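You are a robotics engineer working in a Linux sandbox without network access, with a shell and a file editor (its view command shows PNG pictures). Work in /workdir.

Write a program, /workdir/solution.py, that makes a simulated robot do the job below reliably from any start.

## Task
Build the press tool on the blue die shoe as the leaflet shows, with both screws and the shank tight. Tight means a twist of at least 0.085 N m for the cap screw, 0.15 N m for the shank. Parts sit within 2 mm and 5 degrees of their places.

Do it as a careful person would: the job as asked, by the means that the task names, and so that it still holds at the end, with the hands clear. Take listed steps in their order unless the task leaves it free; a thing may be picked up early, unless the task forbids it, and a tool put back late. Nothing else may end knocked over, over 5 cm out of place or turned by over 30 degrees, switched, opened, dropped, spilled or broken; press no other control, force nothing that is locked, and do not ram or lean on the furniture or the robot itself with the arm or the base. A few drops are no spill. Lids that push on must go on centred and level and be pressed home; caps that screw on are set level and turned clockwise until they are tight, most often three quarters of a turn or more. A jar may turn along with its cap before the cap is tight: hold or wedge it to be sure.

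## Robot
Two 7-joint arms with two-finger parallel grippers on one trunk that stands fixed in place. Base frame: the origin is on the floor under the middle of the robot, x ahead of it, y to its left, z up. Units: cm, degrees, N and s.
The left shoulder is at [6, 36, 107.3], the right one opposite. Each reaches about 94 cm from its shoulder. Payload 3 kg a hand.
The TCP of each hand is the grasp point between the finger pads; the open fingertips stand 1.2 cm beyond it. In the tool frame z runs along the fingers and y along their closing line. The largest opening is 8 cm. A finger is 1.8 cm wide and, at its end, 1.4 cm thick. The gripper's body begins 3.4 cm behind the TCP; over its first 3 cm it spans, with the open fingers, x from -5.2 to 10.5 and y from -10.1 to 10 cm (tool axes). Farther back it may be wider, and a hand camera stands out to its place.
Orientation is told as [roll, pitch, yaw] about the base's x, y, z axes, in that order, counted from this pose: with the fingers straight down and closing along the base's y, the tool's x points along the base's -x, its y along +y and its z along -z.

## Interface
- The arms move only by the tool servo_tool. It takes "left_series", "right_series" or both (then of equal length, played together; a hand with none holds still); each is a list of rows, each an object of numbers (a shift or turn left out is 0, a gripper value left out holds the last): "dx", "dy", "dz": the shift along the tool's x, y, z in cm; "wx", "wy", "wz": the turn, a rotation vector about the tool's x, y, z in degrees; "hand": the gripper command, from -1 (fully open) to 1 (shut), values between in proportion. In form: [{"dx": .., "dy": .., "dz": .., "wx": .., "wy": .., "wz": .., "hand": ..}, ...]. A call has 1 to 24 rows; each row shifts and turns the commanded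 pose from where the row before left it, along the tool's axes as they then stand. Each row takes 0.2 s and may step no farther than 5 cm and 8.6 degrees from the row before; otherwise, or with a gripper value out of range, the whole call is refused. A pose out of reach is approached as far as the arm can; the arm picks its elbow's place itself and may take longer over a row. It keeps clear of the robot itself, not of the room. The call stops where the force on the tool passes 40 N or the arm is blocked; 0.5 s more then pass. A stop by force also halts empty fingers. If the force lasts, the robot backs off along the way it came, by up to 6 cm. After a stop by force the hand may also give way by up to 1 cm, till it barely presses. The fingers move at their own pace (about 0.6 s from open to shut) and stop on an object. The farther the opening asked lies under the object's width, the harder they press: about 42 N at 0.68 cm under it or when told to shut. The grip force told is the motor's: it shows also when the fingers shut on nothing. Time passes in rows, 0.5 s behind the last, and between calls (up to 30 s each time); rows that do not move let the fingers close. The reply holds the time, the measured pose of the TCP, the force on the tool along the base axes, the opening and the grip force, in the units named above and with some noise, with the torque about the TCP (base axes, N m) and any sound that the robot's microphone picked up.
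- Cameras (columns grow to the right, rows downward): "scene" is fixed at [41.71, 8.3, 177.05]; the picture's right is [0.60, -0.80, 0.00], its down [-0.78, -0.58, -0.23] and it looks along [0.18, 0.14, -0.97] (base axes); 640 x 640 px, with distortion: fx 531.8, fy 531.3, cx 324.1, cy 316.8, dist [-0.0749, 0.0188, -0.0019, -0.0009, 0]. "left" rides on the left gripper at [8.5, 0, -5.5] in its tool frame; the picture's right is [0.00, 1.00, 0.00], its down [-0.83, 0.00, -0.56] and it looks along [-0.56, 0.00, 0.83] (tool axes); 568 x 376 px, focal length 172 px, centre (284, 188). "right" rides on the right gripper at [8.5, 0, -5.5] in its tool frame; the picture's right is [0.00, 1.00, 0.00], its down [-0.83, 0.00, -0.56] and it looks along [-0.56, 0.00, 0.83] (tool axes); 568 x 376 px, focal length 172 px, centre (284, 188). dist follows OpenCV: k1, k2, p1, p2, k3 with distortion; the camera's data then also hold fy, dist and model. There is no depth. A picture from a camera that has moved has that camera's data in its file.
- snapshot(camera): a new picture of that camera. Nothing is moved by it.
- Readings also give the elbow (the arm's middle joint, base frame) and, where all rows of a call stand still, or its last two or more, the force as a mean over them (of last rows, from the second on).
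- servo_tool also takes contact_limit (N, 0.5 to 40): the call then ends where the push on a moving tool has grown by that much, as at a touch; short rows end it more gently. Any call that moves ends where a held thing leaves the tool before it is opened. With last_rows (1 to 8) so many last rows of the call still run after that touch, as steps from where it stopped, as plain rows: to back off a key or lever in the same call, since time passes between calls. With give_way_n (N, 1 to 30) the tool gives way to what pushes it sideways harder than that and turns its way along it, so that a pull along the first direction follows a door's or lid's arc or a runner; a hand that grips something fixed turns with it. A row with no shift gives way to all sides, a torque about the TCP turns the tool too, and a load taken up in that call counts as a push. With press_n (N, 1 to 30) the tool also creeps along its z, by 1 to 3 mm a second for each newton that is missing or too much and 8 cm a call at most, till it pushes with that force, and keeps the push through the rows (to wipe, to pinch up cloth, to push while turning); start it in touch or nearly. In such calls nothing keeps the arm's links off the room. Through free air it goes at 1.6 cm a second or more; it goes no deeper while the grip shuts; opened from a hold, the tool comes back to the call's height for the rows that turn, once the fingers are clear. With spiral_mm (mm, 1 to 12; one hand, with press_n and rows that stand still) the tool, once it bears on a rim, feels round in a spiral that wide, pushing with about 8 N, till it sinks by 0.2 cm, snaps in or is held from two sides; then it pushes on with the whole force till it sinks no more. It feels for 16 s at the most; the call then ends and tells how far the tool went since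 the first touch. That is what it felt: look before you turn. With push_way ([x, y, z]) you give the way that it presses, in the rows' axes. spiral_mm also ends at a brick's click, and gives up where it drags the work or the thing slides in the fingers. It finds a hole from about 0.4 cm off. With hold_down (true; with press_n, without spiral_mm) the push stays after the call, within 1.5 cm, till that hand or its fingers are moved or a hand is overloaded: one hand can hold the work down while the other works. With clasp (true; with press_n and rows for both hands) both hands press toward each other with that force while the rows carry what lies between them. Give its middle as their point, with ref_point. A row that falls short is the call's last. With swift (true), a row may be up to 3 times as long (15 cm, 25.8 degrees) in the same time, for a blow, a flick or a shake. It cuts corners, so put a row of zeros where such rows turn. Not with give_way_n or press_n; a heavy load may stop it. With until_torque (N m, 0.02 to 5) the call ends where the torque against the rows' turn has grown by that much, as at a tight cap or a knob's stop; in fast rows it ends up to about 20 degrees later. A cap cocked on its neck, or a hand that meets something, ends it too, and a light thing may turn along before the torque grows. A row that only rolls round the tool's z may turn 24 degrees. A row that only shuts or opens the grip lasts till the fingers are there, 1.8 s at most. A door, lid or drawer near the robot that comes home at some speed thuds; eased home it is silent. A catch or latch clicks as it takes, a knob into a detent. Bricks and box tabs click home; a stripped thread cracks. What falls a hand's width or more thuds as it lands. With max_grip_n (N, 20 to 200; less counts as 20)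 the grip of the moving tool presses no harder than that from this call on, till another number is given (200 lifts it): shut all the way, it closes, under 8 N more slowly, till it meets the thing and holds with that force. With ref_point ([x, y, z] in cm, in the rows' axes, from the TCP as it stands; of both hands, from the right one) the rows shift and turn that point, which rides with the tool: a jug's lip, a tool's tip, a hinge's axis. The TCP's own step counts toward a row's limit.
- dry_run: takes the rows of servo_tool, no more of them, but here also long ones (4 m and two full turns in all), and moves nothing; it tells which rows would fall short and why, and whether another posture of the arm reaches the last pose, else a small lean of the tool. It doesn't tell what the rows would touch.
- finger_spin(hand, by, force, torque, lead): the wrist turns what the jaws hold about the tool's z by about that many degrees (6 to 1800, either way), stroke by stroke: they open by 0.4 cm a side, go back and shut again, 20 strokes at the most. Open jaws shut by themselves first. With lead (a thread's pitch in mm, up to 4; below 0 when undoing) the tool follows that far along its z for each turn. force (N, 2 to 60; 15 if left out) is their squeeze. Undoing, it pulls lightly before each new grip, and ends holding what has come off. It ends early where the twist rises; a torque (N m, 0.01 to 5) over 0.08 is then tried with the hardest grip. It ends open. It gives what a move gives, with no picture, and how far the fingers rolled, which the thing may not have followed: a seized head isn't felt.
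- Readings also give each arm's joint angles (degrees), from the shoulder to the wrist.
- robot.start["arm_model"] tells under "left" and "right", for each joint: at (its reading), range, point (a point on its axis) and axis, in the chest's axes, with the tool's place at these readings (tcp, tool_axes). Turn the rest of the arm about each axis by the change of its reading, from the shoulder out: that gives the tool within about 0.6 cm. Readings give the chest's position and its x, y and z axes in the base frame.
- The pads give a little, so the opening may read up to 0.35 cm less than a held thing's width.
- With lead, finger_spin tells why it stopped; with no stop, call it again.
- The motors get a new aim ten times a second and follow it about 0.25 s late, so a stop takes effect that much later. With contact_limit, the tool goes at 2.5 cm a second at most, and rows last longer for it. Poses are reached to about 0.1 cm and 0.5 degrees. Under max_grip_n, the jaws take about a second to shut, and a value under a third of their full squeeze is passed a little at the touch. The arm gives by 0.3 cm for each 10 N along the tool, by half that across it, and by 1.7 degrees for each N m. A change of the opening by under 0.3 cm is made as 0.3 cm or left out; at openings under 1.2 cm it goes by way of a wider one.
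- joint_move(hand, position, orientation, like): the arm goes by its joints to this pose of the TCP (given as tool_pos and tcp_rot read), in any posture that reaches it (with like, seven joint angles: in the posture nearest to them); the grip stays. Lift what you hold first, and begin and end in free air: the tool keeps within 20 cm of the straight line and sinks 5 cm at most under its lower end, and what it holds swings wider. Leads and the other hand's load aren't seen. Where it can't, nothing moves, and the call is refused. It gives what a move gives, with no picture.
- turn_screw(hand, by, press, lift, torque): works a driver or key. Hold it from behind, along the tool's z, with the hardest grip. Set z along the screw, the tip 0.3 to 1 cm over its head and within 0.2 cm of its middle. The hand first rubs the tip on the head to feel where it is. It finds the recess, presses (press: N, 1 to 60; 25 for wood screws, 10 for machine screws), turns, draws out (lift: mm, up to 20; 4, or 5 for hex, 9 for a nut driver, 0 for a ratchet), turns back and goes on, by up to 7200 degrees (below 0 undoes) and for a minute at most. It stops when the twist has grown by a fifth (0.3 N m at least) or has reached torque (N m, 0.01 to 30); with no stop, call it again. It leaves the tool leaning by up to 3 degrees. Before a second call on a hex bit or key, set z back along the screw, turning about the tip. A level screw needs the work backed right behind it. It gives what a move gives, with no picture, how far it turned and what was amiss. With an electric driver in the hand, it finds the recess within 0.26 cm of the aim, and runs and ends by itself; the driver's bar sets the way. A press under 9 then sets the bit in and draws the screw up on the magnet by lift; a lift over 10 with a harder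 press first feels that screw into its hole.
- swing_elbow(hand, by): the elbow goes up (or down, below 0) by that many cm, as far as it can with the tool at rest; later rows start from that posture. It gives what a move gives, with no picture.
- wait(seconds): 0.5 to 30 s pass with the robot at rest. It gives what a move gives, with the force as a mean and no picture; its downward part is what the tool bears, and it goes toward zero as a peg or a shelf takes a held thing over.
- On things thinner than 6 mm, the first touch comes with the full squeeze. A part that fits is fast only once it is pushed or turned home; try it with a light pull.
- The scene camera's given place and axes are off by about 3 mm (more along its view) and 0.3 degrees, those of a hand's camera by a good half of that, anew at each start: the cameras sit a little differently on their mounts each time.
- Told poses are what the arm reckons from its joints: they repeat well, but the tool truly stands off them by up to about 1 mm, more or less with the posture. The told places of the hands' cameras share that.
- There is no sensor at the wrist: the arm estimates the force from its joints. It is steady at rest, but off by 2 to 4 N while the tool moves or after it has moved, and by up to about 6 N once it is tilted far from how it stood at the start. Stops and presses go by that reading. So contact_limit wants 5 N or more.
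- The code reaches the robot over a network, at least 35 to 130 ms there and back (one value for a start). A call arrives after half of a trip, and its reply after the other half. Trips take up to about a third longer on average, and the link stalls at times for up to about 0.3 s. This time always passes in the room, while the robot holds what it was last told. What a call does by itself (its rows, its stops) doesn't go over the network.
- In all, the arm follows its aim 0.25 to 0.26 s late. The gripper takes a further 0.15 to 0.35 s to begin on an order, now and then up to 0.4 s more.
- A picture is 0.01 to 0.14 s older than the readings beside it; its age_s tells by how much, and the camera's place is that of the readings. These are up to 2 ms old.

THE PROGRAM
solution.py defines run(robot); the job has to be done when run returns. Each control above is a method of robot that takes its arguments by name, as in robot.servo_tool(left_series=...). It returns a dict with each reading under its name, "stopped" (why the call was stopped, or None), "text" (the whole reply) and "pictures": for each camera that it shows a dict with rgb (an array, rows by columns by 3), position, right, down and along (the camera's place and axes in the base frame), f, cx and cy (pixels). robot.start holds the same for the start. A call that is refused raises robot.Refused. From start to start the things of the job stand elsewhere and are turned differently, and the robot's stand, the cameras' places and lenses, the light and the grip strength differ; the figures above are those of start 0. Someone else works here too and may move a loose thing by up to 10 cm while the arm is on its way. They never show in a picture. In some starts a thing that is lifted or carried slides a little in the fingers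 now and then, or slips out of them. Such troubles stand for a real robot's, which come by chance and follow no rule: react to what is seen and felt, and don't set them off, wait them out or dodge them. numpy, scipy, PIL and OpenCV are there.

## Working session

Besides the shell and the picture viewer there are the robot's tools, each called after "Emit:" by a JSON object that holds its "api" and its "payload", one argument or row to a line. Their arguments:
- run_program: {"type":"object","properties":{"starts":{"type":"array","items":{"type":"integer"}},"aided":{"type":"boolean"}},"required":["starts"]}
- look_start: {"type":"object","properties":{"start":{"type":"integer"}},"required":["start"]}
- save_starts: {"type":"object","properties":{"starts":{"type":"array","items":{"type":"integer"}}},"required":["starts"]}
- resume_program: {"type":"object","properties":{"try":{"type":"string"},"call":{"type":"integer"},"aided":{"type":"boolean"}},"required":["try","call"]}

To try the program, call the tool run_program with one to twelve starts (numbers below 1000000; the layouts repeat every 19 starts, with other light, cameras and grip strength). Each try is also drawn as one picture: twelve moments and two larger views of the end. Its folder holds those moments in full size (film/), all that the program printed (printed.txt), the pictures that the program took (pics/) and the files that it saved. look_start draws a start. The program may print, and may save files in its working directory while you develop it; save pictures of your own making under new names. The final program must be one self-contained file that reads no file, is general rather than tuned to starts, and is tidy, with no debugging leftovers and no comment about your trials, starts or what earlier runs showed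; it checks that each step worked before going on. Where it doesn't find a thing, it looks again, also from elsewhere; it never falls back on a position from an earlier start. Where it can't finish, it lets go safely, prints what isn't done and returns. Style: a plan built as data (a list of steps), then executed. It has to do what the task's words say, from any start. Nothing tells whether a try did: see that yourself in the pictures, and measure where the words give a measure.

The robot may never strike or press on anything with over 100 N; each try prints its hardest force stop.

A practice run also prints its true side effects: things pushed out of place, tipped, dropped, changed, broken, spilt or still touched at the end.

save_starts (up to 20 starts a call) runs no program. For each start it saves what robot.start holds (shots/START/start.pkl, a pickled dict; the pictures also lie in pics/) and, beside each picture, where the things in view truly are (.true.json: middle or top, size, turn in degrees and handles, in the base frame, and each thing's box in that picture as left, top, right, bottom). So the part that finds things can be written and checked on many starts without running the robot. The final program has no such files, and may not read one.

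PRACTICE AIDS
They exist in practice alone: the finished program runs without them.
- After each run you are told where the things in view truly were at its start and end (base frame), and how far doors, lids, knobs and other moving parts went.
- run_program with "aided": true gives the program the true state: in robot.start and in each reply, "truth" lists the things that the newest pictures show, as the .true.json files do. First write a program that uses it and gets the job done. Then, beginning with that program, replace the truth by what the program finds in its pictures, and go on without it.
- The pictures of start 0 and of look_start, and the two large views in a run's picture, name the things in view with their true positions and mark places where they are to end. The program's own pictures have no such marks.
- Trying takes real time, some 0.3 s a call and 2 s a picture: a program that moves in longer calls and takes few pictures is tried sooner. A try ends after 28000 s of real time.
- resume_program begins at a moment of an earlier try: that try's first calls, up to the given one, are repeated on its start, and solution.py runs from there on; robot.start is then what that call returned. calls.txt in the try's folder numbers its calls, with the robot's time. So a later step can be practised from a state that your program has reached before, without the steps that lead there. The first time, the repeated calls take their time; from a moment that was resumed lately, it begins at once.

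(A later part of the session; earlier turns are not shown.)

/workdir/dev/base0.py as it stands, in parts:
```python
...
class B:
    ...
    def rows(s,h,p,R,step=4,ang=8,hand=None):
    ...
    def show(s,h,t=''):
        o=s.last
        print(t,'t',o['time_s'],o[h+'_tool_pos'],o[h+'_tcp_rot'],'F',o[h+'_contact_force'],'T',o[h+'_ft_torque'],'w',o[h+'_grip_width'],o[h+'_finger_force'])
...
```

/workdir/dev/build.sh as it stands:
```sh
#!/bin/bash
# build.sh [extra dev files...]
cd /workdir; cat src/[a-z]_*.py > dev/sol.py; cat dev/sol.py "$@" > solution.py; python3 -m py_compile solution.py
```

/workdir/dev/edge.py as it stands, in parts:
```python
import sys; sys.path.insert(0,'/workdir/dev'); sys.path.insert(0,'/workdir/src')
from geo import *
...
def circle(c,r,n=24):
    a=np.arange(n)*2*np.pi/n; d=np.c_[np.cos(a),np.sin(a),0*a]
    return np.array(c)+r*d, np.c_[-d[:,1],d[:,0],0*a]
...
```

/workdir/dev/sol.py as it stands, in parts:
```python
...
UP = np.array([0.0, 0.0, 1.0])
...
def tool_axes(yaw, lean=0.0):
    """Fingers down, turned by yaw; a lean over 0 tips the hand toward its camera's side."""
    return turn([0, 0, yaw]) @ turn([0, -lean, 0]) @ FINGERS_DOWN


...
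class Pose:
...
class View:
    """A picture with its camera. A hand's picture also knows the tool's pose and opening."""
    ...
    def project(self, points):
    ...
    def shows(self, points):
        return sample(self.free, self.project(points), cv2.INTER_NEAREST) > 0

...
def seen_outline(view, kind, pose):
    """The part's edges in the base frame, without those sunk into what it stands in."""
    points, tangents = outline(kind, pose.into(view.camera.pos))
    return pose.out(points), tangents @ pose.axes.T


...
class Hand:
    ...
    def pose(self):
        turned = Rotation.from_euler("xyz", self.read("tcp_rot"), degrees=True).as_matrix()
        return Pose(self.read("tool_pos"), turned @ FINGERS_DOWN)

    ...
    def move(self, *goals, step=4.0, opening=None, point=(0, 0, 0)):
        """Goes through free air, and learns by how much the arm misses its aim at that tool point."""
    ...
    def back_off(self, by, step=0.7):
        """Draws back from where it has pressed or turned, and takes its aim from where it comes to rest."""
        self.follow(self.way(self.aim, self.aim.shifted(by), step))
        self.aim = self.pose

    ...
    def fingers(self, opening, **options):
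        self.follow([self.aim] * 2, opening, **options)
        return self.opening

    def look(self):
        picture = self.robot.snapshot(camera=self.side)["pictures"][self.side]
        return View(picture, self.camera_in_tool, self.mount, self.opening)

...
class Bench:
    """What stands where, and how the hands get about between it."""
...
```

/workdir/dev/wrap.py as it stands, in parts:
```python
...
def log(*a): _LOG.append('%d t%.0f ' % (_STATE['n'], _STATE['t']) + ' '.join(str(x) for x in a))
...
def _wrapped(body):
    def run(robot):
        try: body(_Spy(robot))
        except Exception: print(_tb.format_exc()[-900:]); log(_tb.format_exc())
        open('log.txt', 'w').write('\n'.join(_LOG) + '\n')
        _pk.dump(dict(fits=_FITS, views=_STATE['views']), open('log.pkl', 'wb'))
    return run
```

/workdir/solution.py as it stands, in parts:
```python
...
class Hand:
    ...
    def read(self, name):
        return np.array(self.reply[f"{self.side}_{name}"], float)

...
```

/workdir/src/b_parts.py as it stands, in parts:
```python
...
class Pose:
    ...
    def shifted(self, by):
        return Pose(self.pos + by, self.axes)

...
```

```bash
cd /workdir
sed -e 's/stopped in row.*asked;.*/STOP/' runs/008_start0/log.txt | awk '($1>=68&&$1<=80)||($1>=130&&$1<=141)' | cut -c1-330; ls runs/008_start0/pics | head -5; ls runs/008_start0/pics | wc -l; cat dev/mont.py
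```

```text
68 t106     feel<take<body l {'contact_limit': 8} [51.76, 11.79, 76.51] [-0.1, 0.2, -80.4] F [-0.8, 0.2, 0.2] Tz 0.09 w 3.53 0.1 ey 31 
69 t107     fingers<take<body l  [51.75, 11.79, 76.51] [-0.1, 0.2, -79.9] F [-1.0, 0.1, 0.2] Tz 0.11 w 1.85 42.1 ey 31 
69 t107 held [0.02 0.01 2.51] yaw 100.1 tilt [ 0.2 -0.1]
70 t109     feel<take<body l {'contact_limit': 15} [51.79, 11.87, 78.99] [-0.1, 0.2, -79.9] F [-1.2, 0.9, -0.4] Tz 0.01 w 1.85 42.3 ey 32 
71 t109 fit inhand die bush [71] [51.85 11.92 76.48] yaw 0.0 tilt [0.  0.2] moved [0.   0.01 0.  ] sup 0.87 TRUE err [ 0.05 -0.07 -0.02] tilt 0
71 t109 inhand [0.03 0.   2.51] yaw 100.1 tilt [0.5 0. ] was [0.02 0.   2.51] yaw 100.1 tilt [ 0.2 -0. ]
72 t112     move<travel<bring l  [66.04, 8.45, 80.91] [0.2, 0.1, -89.9] F [0.3, 0.4, 0.3] Tz -0.01 w 1.85 41.7 ey 31 
73 t112 fit inhand die bush [73] [66.12  8.43 78.4 ] yaw -10.0 tilt [-0.2  0. ] moved [ 0.   -0.02  0.01] sup 0.50 TRUE err [ 0.02 -0.17  0.  ] tilt 1
73 t112 inhand [-0.   0.   2.5] yaw 100.1 tilt [ 0.2 -0. ] was [0.02 0.   2.51] yaw 100.1 tilt [ 0.2 -0. ]
74 t114     move<bring<body l  [66.04, 8.49, 79.31] [0.2, 0.1, -89.9] F [-0.2, 0.1, -0.3] Tz 0.11 w 1.85 42.2 ey 31 
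75 t114 fit inhand die bush [75] [66.12  8.45 76.79] yaw -10.0 tilt [-0.2  0. ] moved [ 0. -0.  0.] sup 0.03 TRUE err [ 0.02 -0.14 -0.01] tilt 1
75 t114 inhand [0.02 0.   2.51] yaw 100.1 tilt [ 0.2 -0. ] was [0.02 0.   2.51] yaw 100.1 tilt [ 0.2 -0. ]
75 t114 tip err [0.03 0.05 1.58]
76 t115     feel<body<run l {'contact_limit': 7} [66.02, 8.35, 78.74] [0.2, 0.1, -89.9] F [-1.1, 0.1, 0.9] Tz 0.22 w 1.85 42.4 ey 31 !! STOP
76 t115 tip [ 0.01 -0.09  1.01]
77 t122     body<run<<module> l {'press_n': 10, 'spiral_mm': 3, 'push_way': [-0.0017453283658983095, -0.0034906460986589448, 0.9999923845803573]} [65.97, 8.39, 78.01] [1.0, -0.2, -89.9] F [0.1, -1.4, -0.2] Tz 0.06 w 1.85 41.8 ey 30 !! the left tool went since the first touch: [-0.04, 0.02, -0.01] stopped in row 4 (left hand): it
77 t122 tip [-0.01 -0.06  0.28]
78 t122 fit inhand die bush [78] [66.09  8.39 75.45] yaw -10.0 tilt [-1.   0.2] moved [ 0.  0. -0.] sup 0.00 TRUE err [ 0.07 -0.1  -0.05] tilt 0
78 t122 inhand [0.03 0.   2.52] yaw 100.1 tilt [ 0.2 -0. ] was [0.02 0.   2.51] yaw 100.1 tilt [ 0.2 -0. ]
78 t122 Z die bush 1.4769302201490575
79 t123     fingers<leave<body l  [65.97, 8.39, 78.01] [1.0, -0.1, -89.9] F [-0.8, -0.7, -0.4] Tz 0.08 w 2.66 0.0 ey 30 
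80 t125     back_off<leave<body l  [65.9, 8.38, 81.01] [1.0, -0.1, -89.9] F [0.4, -0.7, -0.6] Tz -0.02 w 2.66 0.1 ey 31 
130 t196     feel<take<body l {'contact_limit': 8} [74.32, 20.07, 76.62] [-0.1, 0.0, -80.1] F [-0.9, 0.1, -0.1] Tz -0.01 w 3.78 0.0 ey 34 
131 t198     fingers<take<body l  [74.31, 20.07, 76.61] [-0.1, 0.0, -80.1] F [-0.9, 0.1, -0.1] Tz 0.02 w 2.2 42.5 ey 34 
131 t198 held [0.04 0.01 2.58] yaw 99.9 tilt [ 0.  -0.1]
132 t199     feel<take<body l {'contact_limit': 15} [74.27, 20.06, 79.11] [0.0, 0.0, -80.1] F [0.6, -0.1, -1.6] Tz -0.09 w 2.2 41.7 ey 34 
133 t199 fit inhand die spring [133] [74.32 20.09 76.56] yaw 0.0 tilt [0.1 0.1] moved [-0.01 -0.01  0.05] sup 0.72 TRUE err [ 0.02 -0.11  0.06] tilt 0
133 t199 inhand [ 0.03 -0.01  2.53] yaw 99.9 tilt [0.2 0. ] was [0.04 0.   2.58] yaw 99.9 tilt [ 0. -0.]
134 t202     move<travel<bring l  [66.01, 13.05, 88.14] [-0.1, 0.0, -80.1] F [-0.4, 0.5, -0.1] Tz 0.06 w 2.2 42.2 ey 32 
135 t202 fit inhand die spring [135] [66.09 13.07 85.56] yaw 0.0 tilt [ 0.1 -0.1] moved [-0.    0.02  0.04] sup 0.53 TRUE err [ 0.09 -0.13  0.06] tilt 0
135 t202 inhand [0.07 0.   2.54] yaw 99.9 tilt [ 0. -0.] was [0.04 0.   2.58] yaw 99.9 tilt [ 0. -0.]
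136 t203     move<bring<body l  [66.06, 13.14, 86.43] [-0.1, 0.0, -80.1] F [-0.4, 0.8, 0.8] Tz 0.15 w 2.2 41.6 ey 33 
137 t203 fit inhand die spring [137] [66.12 13.14 83.9 ] yaw -0.0 tilt [0.  0.2] moved [-0.   -0.03  0.04] sup 0.72 TRUE err [ 0.02 -0.15 -0.  ] tilt 0
137 t203 inhand [ 0.02 -0.01  2.54] yaw 99.9 tilt [0.3 0. ] was [0.04 0.   2.58] yaw 99.9 tilt [ 0. -0.]
137 t203 tip err [0.03 0.01 5.31]
138 t208     feel<body<run l {'contact_limit': 7} [66.06, 13.13, 80.82] [-0.1, 0.0, -80.1] F [0.2, 1.4, 3.0] Tz 0.06 w 2.2 42.4 ey 32 !! STOP
138 t208 tip [ 0.03  0.   -0.3 ]
139 t210     feel<body<run l {'contact_limit': 15} [66.14, 13.16, 80.68] [-0.1, 0.0, -80.1] F [0.1, 1.2, 2.0] Tz 0.01 w 2.2 42.1 ey 32 !! STOP
139 t210 tip [ 0.11  0.03 -0.44]
140 t210 fit inhand die spring [140] [66.2  13.2  78.07] yaw 0.0 tilt [ 0.2 -0.3] moved [-0.02  0.04 -0.02] sup 0.62 TRUE err [ 0.1  -0.11 -0.03] tilt 2
140 t210 inhand [ 0.08 -0.02  2.6 ] yaw 99.9 tilt [-0.2  0.1] was [0.04 0.   2.58] yaw 99.9 tilt [ 0. -0.]
140 t210 Z die spring 4.0801312445562985
141 t212     fingers<leave<body l  [66.06, 13.11, 80.58] [-0.1, 0.0, -80.1] F [0.5, 0.8, -0.4] Tz 0.07 w 2.97 0.1 ey 32 
000_left.json
000_left.png
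000_right.json
000_right.png
000_scene.json
236
import sys
from PIL import Image, ImageDraw
# mont.py out cols scale [crop=l,t,r,b] files...
out,cols,sc=sys.argv[1],int(sys.argv[2]),float(sys.argv[3]); fs=sys.argv[4:]; crop=None
if fs[0].startswith('crop='): crop=tuple(map(int,fs[0][5:].split(','))); fs=fs[1:]
ims=[]
for f in fs:
    im=Image.open(f).convert('RGB')
    if crop: im=im.crop(crop)
    im=im.resize((int(im.width*sc),int(im.height*sc)),Image.LANCZOS)
    ImageDraw.Draw(im).text((3,3),'/'.join(x for x in f.split('/')[-3:] if x!='pics'),fill=(255,255,0)); ims.append(im)
w=max(i.width for i in ims);h=max(i.height for i in ims)
M=Image.new('RGB',(w*cols,h*((len(ims)+cols-1)//cols)))
for j,im in enumerate(ims): M.paste(im,((j%cols)*w,(j//cols)*h))
M.save(out)
```

```bash
cd /workdir && ls runs/008_start0/pics/*.png | sed 's/.*\///' | tr '\n' ' ' | cut -c1-400; P=runs/008_start0/pics; f(){ for n in "$@"; do ls $P/$(printf %03d $n)_*.png; done; }; python3 dev/mont.py pics/m1.png 3 1.15 crop=60,20,508,330 $(f 33 73 94 114 135 175 236 257 287)
```

```text
000_left.png 000_right.png 000_scene.png 002_left.png 005_left.png 007_right.png 010_right.png 011_scene.png 015_right.png 017_right.png 020_right.png 024_left.png 026_left.png 029_left.png 031_left.png 034_left.png 039_left.png 041_left.png 044_left.png 047_left.png 051_left.png 053_left.png 056_left.png 058_left.png 063_left.png 066_left.png 068_left.png 072_left.png 075_left.png 077_left.png 08ls: cannot access 'runs/008_start0/pics/033_*.png': No such file or directory
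ls: cannot access 'runs/008_start0/pics/073_*.png': No such file or directory
ls: cannot access 'runs/008_start0/pics/094_*.png': No such file or directory
ls: cannot access 'runs/008_start0/pics/114_*.png': No such file or directory
ls: cannot access 'runs/008_start0/pics/175_*.png': No such file or directory
ls: cannot access 'runs/008_start0/pics/236_*.png': No such file or directory
```

View /workdir/pics/m1.png

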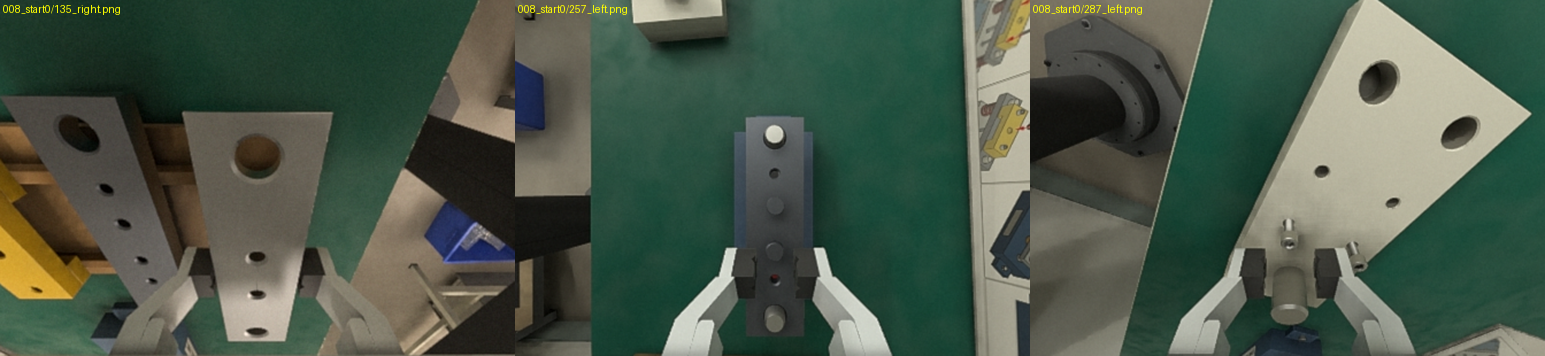

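```bash
cd /workdir && cat > dev/show.py <<'E'
# show.py run out cols scale crop(l,t,r,b or -) [raw] n n n ...   : logged views with fits drawn
import sys, pickle, cv2, numpy as np
sys.path.insert(0,'/workdir/dev'); import sol
from sol import *
KINDS={k.name:k for k in vars(sol).values() if isinstance(k,Kind)}
def load(run): return pickle.load(open(f'/workdir/runs/{run}/log.pkl','rb'))
def view(d,n):
    e=d['views'][n]; rgb=cv2.imdecode(e['png'],1); ax=e['told'][1]
    v=View(dict(rgb=rgb,position=e['told'][0],right=ax[:,0],down=ax[:,1],along=ax[:,2],f=e['focal'][0],fy=e['focal'][1],cx=e['centre'][0]+.5,cy=e['centre'][1]+.5,dist=e['dist']))
    v.camera=Pose(*e['cam']); v.free=cv2.imdecode(e['free'],0); v.tool=e['tool'] and Pose(*e['tool']); v.opening=e['opening']; v.truth=e['truth']; v.n=n
    return v
if __name__=='__main__':
    run,out,cols,sc,crop=sys.argv[1:6]; ns=sys.argv[6:]; raw=ns[0]=='raw'; ns=ns[raw:]; cols=int(cols); sc=float(sc)
    D={}; ims=[]
    for n in ns:
        r,n=(n.split(':') if ':' in n else (run,n)); n=int(n); d=D.setdefault(r,None) or load(r); D[r]=d
        v=view(d,n); l,t,rr,b=(0,0,v.rgb.shape[1],v.rgb.shape[0]) if crop=='-' else map(int,crop.split(','))
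        im=cv2.resize(v.rgb[t:b,l:rr].astype(np.uint8),None,fx=sc,fy=sc,interpolation=cv2.INTER_CUBIC)
        for f in d['fits']:
            if n==f['n'][-1] and not raw and f['kind'] in KINDS:
                p,_=seen_outline(v,KINDS[f['kind']],Pose(*f['pose'])); p=p[p[:,2]>f['floor']]
                if len(p):
                  for q,s in zip(v.project(p),v.shows(p)):
                    cv2.circle(im,tuple(np.round(((q+.5-[l,t])*sc-.5)*16).astype(int).tolist()),16,(255,0,255) if s else (0,200,255),-1,cv2.LINE_AA,4)
        cv2.putText(im,f'{r[-8:]} {n}',(3,14),0,.5,(255,255,0)); ims.append(im)
    h=max(i.shape[0] for i in ims); w=max(i.shape[1] for i in ims); M=np.zeros((h*((len(ims)+cols-1)//cols),w*cols,3),np.uint8)
    for j,im in enumerate(ims): M[j//cols*h:j//cols*h+im.shape[0],j%cols*w:j%cols*w+im.shape[1]]=im
    cv2.imwrite(out,M[...,::-1])
E
python3 dev/show.py 008_start0 pics/m1.png 3 1.3 100,0,468,330 33 73 94 114 135 175 236 257 287
```

```text
(no output)
```

View /workdir/pics/m1.png

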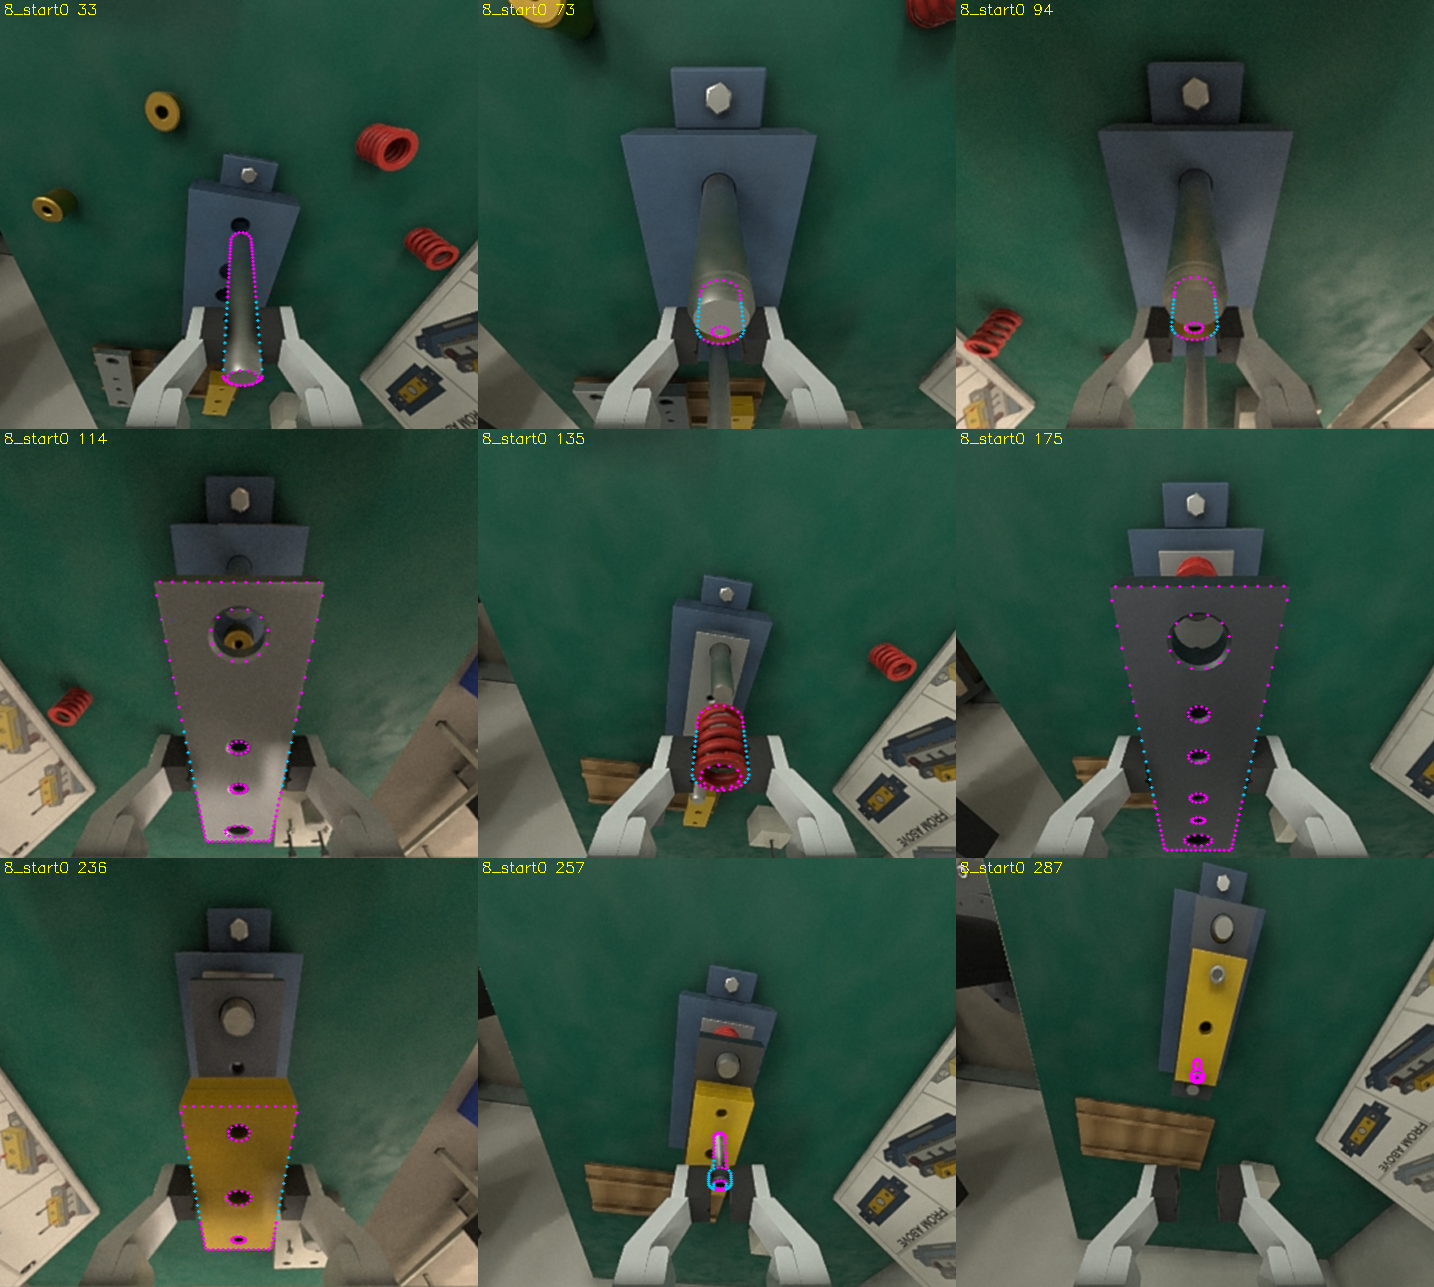

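```bash
cd /workdir && cat > dev/mini.py <<'E'
import numpy as np
class R:
    def __init__(s,robot,side='left'): s.r=robot; s.h=side
    def rep(s,tag,o):
        extra=[l for l in o['text'].split('\n') if l.split(':')[0] not in o and 'mean' not in l and 'stops so far' not in l]
        h=s.h; print(tag,o['time_s'],o[h+'_tool_pos'],o[h+'_tcp_rot'],'F',o[h+'_contact_force'],'T',o[h+'_ft_torque'][2],'w',o[h+'_grip_width'],o[h+'_finger_force'],'stopped=',o['stopped'] and o['stopped'][:30],extra); return o
    def go(s,rows,**k): return s.rep(('servo',len(rows),rows[0],k),s.r.servo_tool(**{s.h+'_series':rows},**k))
    def spin(s,**k): return s.rep(('spin',k),s.r.finger_spin(hand=s.h,**k))
    def truth(s,*names):
        o=s.r.snapshot(camera=s.h); print('   ',[(t['name'],t['centre'],t['yaw'],t['tilt']) for t in o.get('truth',[]) if t['name'] in names])
E
cat dev/mini.py > solution.py; cat >> solution.py <<'E'
def run(robot):
    r=R(robot)
    r.truth('cap screw','clamp bridge')
    o=r.spin(by=360,lead=1.0,torque=0.1); print([k for k in o if k not in robot.start])
    r.truth('cap screw','clamp bridge')
    for i in range(3):
        r.spin(by=1080,lead=1.0,torque=0.1)
        r.truth('cap screw','clamp bridge')
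E
```

```text
(no output)
```

Emit:
{"api": "resume_program", "payload": {
  "try": "008_start0",
  "call": 281,
  "aided": true
}}

```text
start 0: the program ran to its end; ended at 565 s after 9 calls; force stops 0; side effects: none; picture: runs/009_start0/film.png
truly, at the start (base frame, cm): guide pillar middle [57.5, 43.9, 79.3], turned -85.0 degrees; die bush middle [51.7, 11.9, 75.1], turned 88.0 degrees; die spring middle [82.4, 13.4, 75.5], turned 114.0 degrees; punch middle [57.8, 39.4, 77.3], turned -85.0 degrees; guide pillar middle [52.7, 43.5, 79.3], turned -85.0 degrees; die bush middle [60.2, 19.7, 75.1], turned 7.0 degrees; die spring middle [74.3, 20.2, 75.5], turned 88.0 degrees; punch middle [53.0, 39.0, 77.3], turned -85.0 degrees; stripper plate middle [53.4, -15.1, 75.8], turned -91.0 degrees; punch plate middle [60.6, -15.2, 76.0], turned -91.0 degrees; clamp bridge middle [67.8, -15.3, 76.3], turned -91.0 degrees; cap screw middle [58.1, 35.4, 76.7], turned -85.0 degrees; cap screw middle [53.3, 35.0, 76.7], turned -85.0 degrees; shank middle [56.1, 30.2, 77.6], turned -85.0 degrees; white tool block middle [55.7, 36.2, 75.3], turned -85.0 degrees; new wheel middle [65.0, 72.0, 75.6], turned -90.0 degrees
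truly, at the end (base frame, cm): guide pillar middle [66.1, 13.1, 79.0], turned -125.0 degrees; die spring middle [65.9, 0.7, 80.0], turned 53.0 degrees; guide pillar middle [65.9, 0.7, 79.0], turned -124.0 degrees; die spring middle [66.1, 13.1, 80.0], turned 84.0 degrees; stripper plate middle [66.0, 7.0, 78.1], turned -91.0 degrees; punch plate middle [65.9, 6.9, 82.1], turned -91.0 degrees; clamp bridge middle [66.0, 6.9, 83.6], turned -91.0 degrees; cap screw middle [65.8, 3.2, 83.6], turned -124.0 degrees; cap screw middle [66.0, 10.6, 84.2], turned -108.0 degrees; shank middle [56.1, 30.2, 77.6], turned -85.0 degrees; wooden rest middle [60.6, -15.2, 74.7], turned -91.0 degrees; hex driver middle [81.0, -21.4, 80.9], turned -95.0 degrees; driver stand middle [81.2, -21.3, 76.0], turned -95.0 degrees; leaflet middle [97.4, 10.7, 87.3], turned -88.0 degrees; white tool block middle [55.7, 36.2, 75.3], turned -85.0 degrees
    [('clamp bridge', [66.1, 6.9, 83.6], -90.0, 0), ('cap screw', [66.1, 3.2, 84.2], -107.0, 0), ('cap screw', [66.1, 10.6, 84.2], -107.0, 0)]
('spin', {'by': 360, 'lead': 1.0, 'torque': 0.1}) 425.2 [66.02, 3.15, 86.36] [-0.5, -0.1, -80.5] F [-1.1, 0.0, -0.1] T 0.13 w 1.54 0.0 stopped= None []
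['left_mean force', 'right_mean force', 'fingers rolled', 'strokes']
    [('clamp bridge', [66.1, 6.9, 83.6], -90.0, 0), ('cap screw', [66.0, 3.2, 84.1], -109.0, 0), ('cap screw', [66.1, 10.6, 84.2], -107.0, 0)]
('spin', {'by': 1080, 'lead': 1.0, 'torque': 0.1}) 487.8 [65.96, 3.1, 86.25] [-0.3, 0.3, 117.9] F [0.3, 0.5, 0.2] T 0.09 w 1.57 0.1 stopped= None []
    [('clamp bridge', [66.0, 6.8, 83.6], -91.0, 0), ('cap screw', [66.0, 3.1, 83.8], -92.0, 0), ('cap screw', [66.1, 10.5, 84.2], -108.0, 0)]
('spin', {'by': 1080, 'lead': 1.0, 'torque': 0.1}) 552.6 [65.86, 3.14, 86.14] [-0.1, 0.2, -33.2] F [-0.5, 1.3, 1.4] T 0.15 w 1.47 0.0 stopped= the twist at the wrist rose to []
    [('clamp bridge', [66.0, 6.9, 83.6], -91.0, 0), ('cap screw', [65.9, 3.2, 83.6], -122.0, 0), ('cap screw', [66.0, 10.6, 84.2], -108.0, 0)]
('spin', {'by': 1080, 'lead': 1.0, 'torque': 0.1}) 564.8 [65.85, 3.12, 86.14] [0.0, 0.2, -36.1] F [-0.8, 0.7, -0.4] T -0.07 w 1.47 0.0 stopped= the twist at the wrist rose to []
    [('clamp bridge', [66.0, 6.9, 83.6], -91.0, 0), ('cap screw', [65.8, 3.2, 83.6], -124.0, 0), ('cap screw', [66.0, 10.6, 84.2], -108.0, 0)]
```

```bash
cd /workdir && tail -3 runs/009_start0/calls.txt; cat dev/mini.py | sed "s/o\['stopped'\]\[:30\]/o['stopped'][:160],o.get('fingers rolled'),o.get('strokes')/" > dev/m2 && mv dev/m2 dev/mini.py; cat dev/mini.py > solution.py; cat >> solution.py <<'E'
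from scipy.spatial.transform import Rotation as Ro
def run(robot):
    r=R(robot); o=robot.start
    def to(o,p):
        A=Ro.from_euler('xyz',o['left_tcp_rot'],degrees=True).as_matrix()@np.diag([-1,1,-1]); d=(np.array(p)-o['left_tool_pos'])@A
        return r.r.servo_tool(left_series=[dict(dz=-.5),dict(dx=d[0],dy=d[1]),dict(dz=d[2]+.5),{}])
    print([t for t in robot.snapshot(camera='left')['truth'] if t['name']=='cap screw'][0])
    for tq in (.1,.15,.2,.3,.5,1.0):
        o=to(o,[66.0,3.2,85.85])
        o=r.spin(by=120,lead=1.0,torque=tq)
        r.truth('cap screw')
E
```

```text
288 552.6 s snapshot
289 564.8 s finger_spin
290 564.9 s snapshot
```

Emit:
{"api": "resume_program", "payload": {
  "try": "009_start0",
  "call": 287,
  "aided": true
}}

```text
start 0: the program ran to its end; ended at 683 s after 19 calls; force stops 0; side effects: none; picture: runs/010_start0/film.png
truly, at the start (base frame, cm): guide pillar middle [57.5, 43.9, 79.3], turned -85.0 degrees; die bush middle [51.7, 11.9, 75.1], turned 88.0 degrees; die spring middle [82.4, 13.4, 75.5], turned 114.0 degrees; punch middle [57.8, 39.4, 77.3], turned -85.0 degrees; guide pillar middle [52.7, 43.5, 79.3], turned -85.0 degrees; die bush middle [60.2, 19.7, 75.1], turned 7.0 degrees; die spring middle [74.3, 20.2, 75.5], turned 88.0 degrees; punch middle [53.0, 39.0, 77.3], turned -85.0 degrees; stripper plate middle [53.4, -15.1, 75.8], turned -91.0 degrees; punch plate middle [60.6, -15.2, 76.0], turned -91.0 degrees; clamp bridge middle [67.8, -15.3, 76.3], turned -91.0 degrees; cap screw middle [58.1, 35.4, 76.7], turned -85.0 degrees; cap screw middle [53.3, 35.0, 76.7], turned -85.0 degrees; shank middle [56.1, 30.2, 77.6], turned -85.0 degrees; white tool block middle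 [55.7, 36.2, 75.3], turned -85.0 degrees; new wheel middle [65.0, 72.0, 75.6], turned -90.0 degrees
truly, at the end (base frame, cm): die spring middle [66.0, 0.8, 80.0], turned 53.0 degrees; guide pillar middle [66.0, 0.8, 79.0], turned -124.0 degrees; stripper plate middle [66.0, 7.0, 78.1], turned -91.0 degrees; punch plate middle [66.1, 6.9, 82.1], turned -91.0 degrees; clamp bridge middle [66.1, 7.0, 83.6], turned -91.0 degrees; cap screw middle [66.0, 3.2, 83.6], turned -125.0 degrees; cap screw middle [66.2, 10.6, 84.2], turned -108.0 degrees; wooden rest middle [60.6, -15.2, 74.7], turned -91.0 degrees; hex driver middle [81.0, -21.4, 80.9], turned -95.0 degrees; driver stand middle [81.2, -21.3, 76.0], turned -95.0 degrees; leaflet middle [97.4, 10.7, 87.3], turned -88.0 degrees; white tool block middle [55.7, 36.2, 75.3], turned -85.0 degrees
{'name': 'cap screw', 'centre': [65.9, 3.2, 83.6], 'size': [1.0, 1.0, 3.1], 'yaw': -122.0, 'tilt': 0, 'foot_top_z': [82.0, 85.1]}
('spin', {'by': 120, 'lead': 1.0, 'torque': 0.1}) 581.6 [65.85, 3.1, 85.91] [-0.3, 0.0, -103.5] F [-1.0, 0.7, -0.4] T 0.11 w 1.57 0.0 stopped= None 120.0 5 []
    [('cap screw', [65.9, 3.2, 83.6], -123.0, 0), ('cap screw', [66.0, 10.6, 84.2], -108.0, 0)]
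('spin', {'by': 120, 'lead': 1.0, 'torque': 0.15}) 592.5 [65.9, 3.12, 85.87] [0.1, -0.2, 136.4] F [-0.2, 0.5, 0.2] T 0.13 w 1.57 0.1 stopped= None 120.0 2 []
    [('cap screw', [65.9, 3.2, 83.6], -124.0, 0), ('cap screw', [66.0, 10.6, 84.2], -108.0, 0)]
('spin', {'by': 120, 'lead': 1.0, 'torque': 0.2}) 615.6 [65.89, 3.25, 85.89] [-0.2, -0.1, 136.3] F [-1.2, 0.0, 0.3] T 0.14 w 1.57 0.0 stopped= None 120.0 2 []
    [('cap screw', [65.9, 3.2, 83.6], -124.0, 0), ('cap screw', [66.1, 10.6, 84.2], -108.0, 0)]
('spin', {'by': 120, 'lead': 1.0, 'torque': 0.3}) 637.9 [65.94, 3.3, 85.87] [-0.2, 0.2, 136.1] F [0.3, -0.2, -0.4] T 0.1 w 1.57 0.0 stopped= None 120.0 2 []
    [('cap screw', [66.0, 3.3, 83.6], -124.0, 0), ('cap screw', [66.1, 10.7, 84.2], -108.0, 0)]
('spin', {'by': 120, 'lead': 1.0, 'torque': 0.5}) 660.4 [65.92, 3.26, 85.81] [-0.3, 0.1, 136.0] F [0.2, 0.2, -0.2] T 0.14 w 1.57 0.1 stopped= None 120.0 2 []
    [('cap screw', [66.0, 3.3, 83.6], -125.0, 0), ('cap screw', [66.1, 10.7, 84.2], -108.0, 0)]
('spin', {'by': 120, 'lead': 1.0, 'torque': 1.0}) 683.2 [65.97, 3.24, 85.84] [-0.6, 0.6, 135.9] F [-0.6, 0.7, 0.4] T 0.13 w 1.57 0.0 stopped= None 120.0 2 []
    [('cap screw', [66.0, 3.2, 83.6], -125.0, 0), ('cap screw', [66.2, 10.6, 84.2], -108.0, 0)]
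```

```bash
cd /workdir && cat dev/mini.py > solution.py; cat >> solution.py <<'E'
from scipy.spatial.transform import Rotation as Ro
def run(robot):
    r=R(robot); o=robot.start
    S=lambda rows,**k: robot.servo_tool(left_series=rows,**k)
    def to(o,p):
        A=Ro.from_euler('xyz',o['left_tcp_rot'],degrees=True).as_matrix()@np.diag([-1,1,-1]); d=(np.array(p)-o['left_tool_pos'])@A
        return S([dict(dz=-.5),dict(dx=d[0],dy=d[1]),dict(dz=d[2]+.5),{}])
    def yaw():
        t=min([t for t in robot.snapshot(camera='left')['truth'] if t['name']=='cap screw'],key=lambda t:t['centre'][1]); return t['yaw']
    print(o["left joints allow a turn about the tool's z of"],o['left_joint angles'])
    o=S([dict(wz=-20)]*3); o=to(o,[66.0,3.2,85.85])
    print('rest',[S([{}])['left_ft_torque'][2] for i in range(8)],[robot.wait(seconds=1)['left_ft_torque'][2] for i in range(4)])
    print('empty',[S([dict(wz=4)])['left_ft_torque'][2] for i in range(10)])
    r.go([dict(hand=1),{}]); print(yaw())
    print('grip',[S([dict(wz=4)])['left_ft_torque'][2] for i in range(10)],yaw())
    print('rest',[S([{}])['left_ft_torque'][2] for i in range(6)])
    S([dict(hand=.6),{}])
    print('open',[S([{}])['left_ft_torque'][2] for i in range(6)])
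    for tq in (.03,.06,.1): print('empty',tq,S([dict(wz=2)]*8,until_torque=tq)['stopped'])
    for tq in (.06,.1,.13,.16,.2,.3):
        S([dict(hand=1),{}]); o=S([dict(wz=2)]*8,until_torque=tq); print('grip',tq,o['stopped'],o['left_ft_torque'][2],o['left_tcp_rot'],yaw()); S([dict(hand=.6),{}])
E
```

```text
(no output)
```

Emit:
{"api": "resume_program", "payload": {
  "try": "009_start0",
  "call": 287,
  "aided": true
}}

```text
start 0: the program crashed; ended at 553 s after 0 calls; force stops 0; side effects: none; picture: runs/011_start0/film.png
truly, at the start (base frame, cm): guide pillar middle [57.5, 43.9, 79.3], turned -85.0 degrees; die bush middle [51.7, 11.9, 75.1], turned 88.0 degrees; die spring middle [82.4, 13.4, 75.5], turned 114.0 degrees; punch middle [57.8, 39.4, 77.3], turned -85.0 degrees; guide pillar middle [52.7, 43.5, 79.3], turned -85.0 degrees; die bush middle [60.2, 19.7, 75.1], turned 7.0 degrees; die spring middle [74.3, 20.2, 75.5], turned 88.0 degrees; punch middle [53.0, 39.0, 77.3], turned -85.0 degrees; stripper plate middle [53.4, -15.1, 75.8], turned -91.0 degrees; punch plate middle [60.6, -15.2, 76.0], turned -91.0 degrees; clamp bridge middle [67.8, -15.3, 76.3], turned -91.0 degrees; cap screw middle [58.1, 35.4, 76.7], turned -85.0 degrees; cap screw middle [53.3, 35.0, 76.7], turned -85.0 degrees; shank middle [56.1, 30.2, 77.6], turned -85.0 degrees; white tool block middle [55.7, 36.2, 75.3], turned -85.0 degrees; new wheel middle [65.0, 72.0, 75.6], turned -90.0 degrees
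truly, at the end (base frame, cm): die spring middle [65.9, 0.8, 80.0], turned 53.0 degrees; guide pillar middle [65.9, 0.7, 79.0], turned -124.0 degrees; stripper plate middle [66.0, 7.0, 78.1], turned -91.0 degrees; punch plate middle [65.9, 6.9, 82.1], turned -91.0 degrees; clamp bridge middle [66.0, 6.9, 83.6], turned -91.0 degrees; cap screw middle [65.9, 3.2, 83.6], turned -122.0 degrees; cap screw middle [66.0, 10.6, 84.2], turned -108.0 degrees; shank middle [56.1, 30.2, 77.6], turned -85.0 degrees; wooden rest middle [60.6, -15.2, 74.7], turned -91.0 degrees; hex driver middle [81.0, -21.4, 80.9], turned -95.0 degrees; driver stand middle [81.2, -21.3, 76.0], turned -95.0 degrees; leaflet middle [97.4, 10.7, 87.3], turned -88.0 degrees; white tool block middle [55.7, 36.2, 75.3], turned -85.0 degrees
Traceback (most recent call last):
  File "solution.py", line 20, in run
    print(o["left joints allow a turn about the tool's z of"],o['left_joint angles'])
          ~^^^^^^^^^^^^^^^^^^^^^^^^^^^^^^^^^^^^^^^^^^^^^^^^^^
KeyError: "left joints allow a turn about the tool's z of"
```

```bash
cd /workdir && python3 - <<'E'
s=open('solution.py').read()
s=s.replace('''o["left joints allow a turn about the tool's z of"],''','')
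open('solution.py','w').write(s)
E
```

```text
(no output)
```

Emit:
{"api": "resume_program", "payload": {
  "try": "009_start0",
  "call": 287,
  "aided": true
}}

```text
start 0: the program ran to its end; ended at 629 s after 77 calls; force stops 0; side effects: none; picture: runs/012_start0/film.png
truly, at the start (base frame, cm): guide pillar middle [57.5, 43.9, 79.3], turned -85.0 degrees; die bush middle [51.7, 11.9, 75.1], turned 88.0 degrees; die spring middle [82.4, 13.4, 75.5], turned 114.0 degrees; punch middle [57.8, 39.4, 77.3], turned -85.0 degrees; guide pillar middle [52.7, 43.5, 79.3], turned -85.0 degrees; die bush middle [60.2, 19.7, 75.1], turned 7.0 degrees; die spring middle [74.3, 20.2, 75.5], turned 88.0 degrees; punch middle [53.0, 39.0, 77.3], turned -85.0 degrees; stripper plate middle [53.4, -15.1, 75.8], turned -91.0 degrees; punch plate middle [60.6, -15.2, 76.0], turned -91.0 degrees; clamp bridge middle [67.8, -15.3, 76.3], turned -91.0 degrees; cap screw middle [58.1, 35.4, 76.7], turned -85.0 degrees; cap screw middle [53.3, 35.0, 76.7], turned -85.0 degrees; shank middle [56.1, 30.2, 77.6], turned -85.0 degrees; white tool block middle [55.7, 36.2, 75.3], turned -85.0 degrees; new wheel middle [65.0, 72.0, 75.6], turned -90.0 degrees
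truly, at the end (base frame, cm): guide pillar middle [66.1, 13.2, 79.0], turned -124.0 degrees; die spring middle [66.0, 0.8, 80.0], turned 53.0 degrees; guide pillar middle [66.0, 0.8, 79.0], turned -124.0 degrees; die spring middle [66.2, 13.2, 80.0], turned 84.0 degrees; stripper plate middle [66.1, 7.0, 78.1], turned -91.0 degrees; punch plate middle [66.1, 7.0, 82.1], turned -92.0 degrees; clamp bridge middle [66.1, 7.0, 83.6], turned -92.0 degrees; cap screw middle [66.0, 3.3, 83.6], turned -126.0 degrees; cap screw middle [66.2, 10.7, 84.2], turned -109.0 degrees; wooden rest middle [60.6, -15.2, 74.7], turned -91.0 degrees; hex driver middle [81.0, -21.4, 80.9], turned -95.0 degrees; driver stand middle [81.2, -21.3, 76.0], turned -95.0 degrees; leaflet middle [97.4, 10.7, 87.3], turned -88.0 degrees; white tool block middle [55.7, 36.2, 75.3], turned -85.0 degrees
[22.3, 38.2, 7.4, 95.2, -6.1, 47.2, -0.8]
rest [0.23, 0.21, 0.23, 0.26, 0.23, 0.25, 0.24, 0.24] [0.25, 0.23, 0.25, 0.26]
empty [0.17, 0.19, 0.24, 0.1, 0.17, 0.05, -0.03, 0.06, 0.15, 0.05]
('servo', 2, {'hand': 1}, {}) 577.2 [65.99, 3.18, 85.81] [0.2, 0.2, -13.3] F [-0.9, -0.5, 1.1] T 0.03 w 0.88 41.3 stopped= None None None []
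-121.0
grip [0.06, 0.06, 0.12, 0.26, 0.19, 0.15, 0.22, 0.15, 0.14, 0.17] -124.0
rest [0.16, 0.14, 0.16, 0.14, 0.13, 0.13]
open [0.11, 0.11, 0.09, 0.12, 0.11, 0.11]
empty 0.03 None
empty 0.06 stopped in row 3 (left hand): the torque grew by the amount asked; the commanded pose is now the measured one
empty 0.1 None
grip 0.06 stopped in row 6 (left hand): the torque grew by the amount asked; the commanded pose is now the measured one 0.09 [-0.4, 0.0, -95.7] -123.0
grip 0.1 stopped in row 2 (left hand): the torque grew by the amount asked; the commanded pose is now the measured one 0.12 [-0.4, 0.0, -96.8] -124.0
grip 0.13 stopped in row 3 (left hand): the torque grew by the amount asked; the commanded pose is now the measured one 0.18 [-0.4, 0.0, -98.2] -124.0
grip 0.16 None 0.15 [-0.4, 0.2, -114.2] -125.0
grip 0.2 stopped in row 3 (left hand): the torque grew by the amount asked; the commanded pose is now the measured one 0.08 [-0.5, 0.0, -118.6] -126.0
grip 0.3 None 0.1 [-0.6, -0.4, -134.5] -126.0
```

```bash
cd /workdir
cat dev/mini.py > solution.py; cat >> solution.py <<'E'
from scipy.spatial.transform import Rotation as Ro
def run(robot):
    r=R(robot); o=robot.start
    S=lambda rows,**k: robot.servo_tool(left_series=rows,**k)
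    def to(o,p):
        A=Ro.from_euler('xyz',o['left_tcp_rot'],degrees=True).as_matrix()@np.diag([-1,1,-1]); d=(np.array(p)-o['left_tool_pos'])@A
        return S([dict(dz=-.5),dict(dx=d[0],dy=d[1]),dict(dz=d[2]+.5),{}])
    def yaw():
        T=robot.snapshot(camera='left')['truth']
        t=min([t for t in T if t['name']=='cap screw'],key=lambda t:t['centre'][1]); return t['yaw']-[t for t in T if t['name']=='clamp bridge'][0]['yaw']
    P=[66.03,3.17,85.85]
    for k in (dict(by=540),dict(by=540),dict(by=90,torque=.1),dict(by=90,torque=.2)):
        o=to(o,P); o=robot.finger_spin(hand='left',lead=1.,**k); print(k,o['stopped'],o['fingers rolled'],o['strokes'],yaw())
    o=S([dict(wz=-20)]*int((o['left_joint angles'][6]*-1+100)/20+1)); print(o['left_joint angles'][6])
    for wz in (8,20):
      out=[]
      for i in range(7):
        o=to(o,P)
        S([dict(hand=1),{}]); a=S([dict(wz=wz)])['left_ft_torque'][2]; b=S([dict(hand=.6)])['left_ft_torque'][2]; o=S([{}]); out.append(round(a-(b+o['left_ft_torque'][2])/2,3))
      print(wz,out,yaw())
    S([dict(hand=1),{}])
    print([ (o['left_tool_pos'][2],o['left_contact_force'][2],o['left_grip_width']) for o in [S([dict(dz=-.25)]) for i in range(8)]])
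E
```

```text
(no output)
```

Emit:
{"api": "resume_program", "payload": {
  "try": "009_start0",
  "call": 285,
  "aided": true
}}

```text
start 0: the program ran to its end; ended at 699 s after 94 calls; force stops 0; side effects: ds screw0 is still touched; picture: runs/013_start0/film.png
truly, at the start (base frame, cm): guide pillar middle [57.5, 43.9, 79.3], turned -85.0 degrees; die bush middle [51.7, 11.9, 75.1], turned 88.0 degrees; die spring middle [82.4, 13.4, 75.5], turned 114.0 degrees; punch middle [57.8, 39.4, 77.3], turned -85.0 degrees; guide pillar middle [52.7, 43.5, 79.3], turned -85.0 degrees; die bush middle [60.2, 19.7, 75.1], turned 7.0 degrees; die spring middle [74.3, 20.2, 75.5], turned 88.0 degrees; punch middle [53.0, 39.0, 77.3], turned -85.0 degrees; stripper plate middle [53.4, -15.1, 75.8], turned -91.0 degrees; punch plate middle [60.6, -15.2, 76.0], turned -91.0 degrees; clamp bridge middle [67.8, -15.3, 76.3], turned -91.0 degrees; cap screw middle [58.1, 35.4, 76.7], turned -85.0 degrees; cap screw middle [53.3, 35.0, 76.7], turned -85.0 degrees; shank middle [56.1, 30.2, 77.6], turned -85.0 degrees; white tool block middle [55.7, 36.2, 75.3], turned -85.0 degrees; new wheel middle [65.0, 72.0, 75.6], turned -90.0 degrees
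truly, at the end (base frame, cm): guide pillar middle [66.1, 13.1, 79.7], turned -124.0 degrees; die spring middle [66.1, 0.7, 80.0], turned 54.0 degrees; guide pillar middle [66.0, 0.8, 79.0], turned -124.0 degrees; die spring middle [66.1, 13.1, 80.0], turned 84.0 degrees; stripper plate middle [66.1, 7.0, 78.1], turned -90.0 degrees; punch plate middle [66.1, 6.9, 83.6], turned -90.0 degrees; clamp bridge middle [66.2, 7.0, 85.1], turned -90.0 degrees; cap screw middle [66.1, 3.3, 85.4], turned -123.0 degrees; cap screw middle [66.2, 10.8, 85.3], turned -108.0 degrees; wooden rest middle [60.6, -15.2, 74.7], turned -91.0 degrees; hex driver middle [81.0, -21.4, 80.9], turned -95.0 degrees; driver stand middle [81.2, -21.3, 76.0], turned -95.0 degrees; leaflet middle [97.4, 10.7, 87.3], turned -88.0 degrees; white tool block middle [55.7, 36.2, 75.3], turned -85.0 degrees
{'by': 540} None 540.0 4 179.0
{'by': 540} None 540.0 4 -27.0
{'by': 90, 'torque': 0.1} None 90.0 2 -29.0
{'by': 90, 'torque': 0.2} None 90.0 2 -29.0
81.1
8 [-0.05, 0.01, 0.015, 0.05, 0.115, 0.155, 0.13] -30.0
20 [-0.04, 0.03, 0.11, -0.055, 0.06, 0.02, -0.075] -33.0
[(85.84, -4.6, 0.84), (86.09, -6.9, 0.84), (86.37, -8.0, 0.84), (86.53, -8.8, 0.84), (86.71, -9.5, 0.84), (86.86, -11.1, 0.84), (87.06, -12.0, 0.84), (87.67, -10.5, 0.84)]
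```

```bash
cd /workdir && cat > dev/exp2.py <<'E'
def resumed(robot):
    robot.start=dict(robot.start); robot.start['pictures']={h:robot.snapshot(camera=h)['pictures'][h] for h in ('left','right')}
    return Bench(robot)
def tr(h,name,key=lambda t:t['centre'][1]):
    v=h.look(); T=[t for t in v.truth if t['name']==name]; return min(T,key=key) if T else None
def body(robot):
    b=resumed(robot); L,Rr=b.hands
    L.back_off(3*UP); L.move(L.aim.shifted(12*UP)); L.move(Pose(np.array([58,50,104.]),tool_axes(0)))
    Rr.move(Pose(np.array([80.9,-21.4,96]),tool_axes(-95)),opening=5); print(tr(Rr,'hex driver'))
    Rr.move(Pose(np.array([80.9,-21.4,90]),tool_axes(-95))); Rr.look()
    Rr.move(Pose(np.array([80.85,-21.45,90]),tool_axes(-5))); Rr.look()
    Rr.move(Pose(np.array([80.85,-21.45,90]),tool_axes(85))); Rr.look()
    Rr.move(Pose(np.array([80.85,-21.45,85]),tool_axes(85))); Rr.look()
    print(Rr.fingers(0),tr(Rr,'hex driver'))
    Rr.move(Rr.aim.shifted(13*UP),step=1.5);print(Rr.pose.pos,tr(Rr,'hex driver'))
    Rr.move(Pose(np.array([66,3.3,97]),tool_axes(90)));print(Rr.pose.pos,tr(Rr,'hex driver'),tr(Rr,'cap screw'))
run=_wrapped(body)
E
dev/build.sh dev/wrap.py dev/exp2.py
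```

```text
(no output)
```

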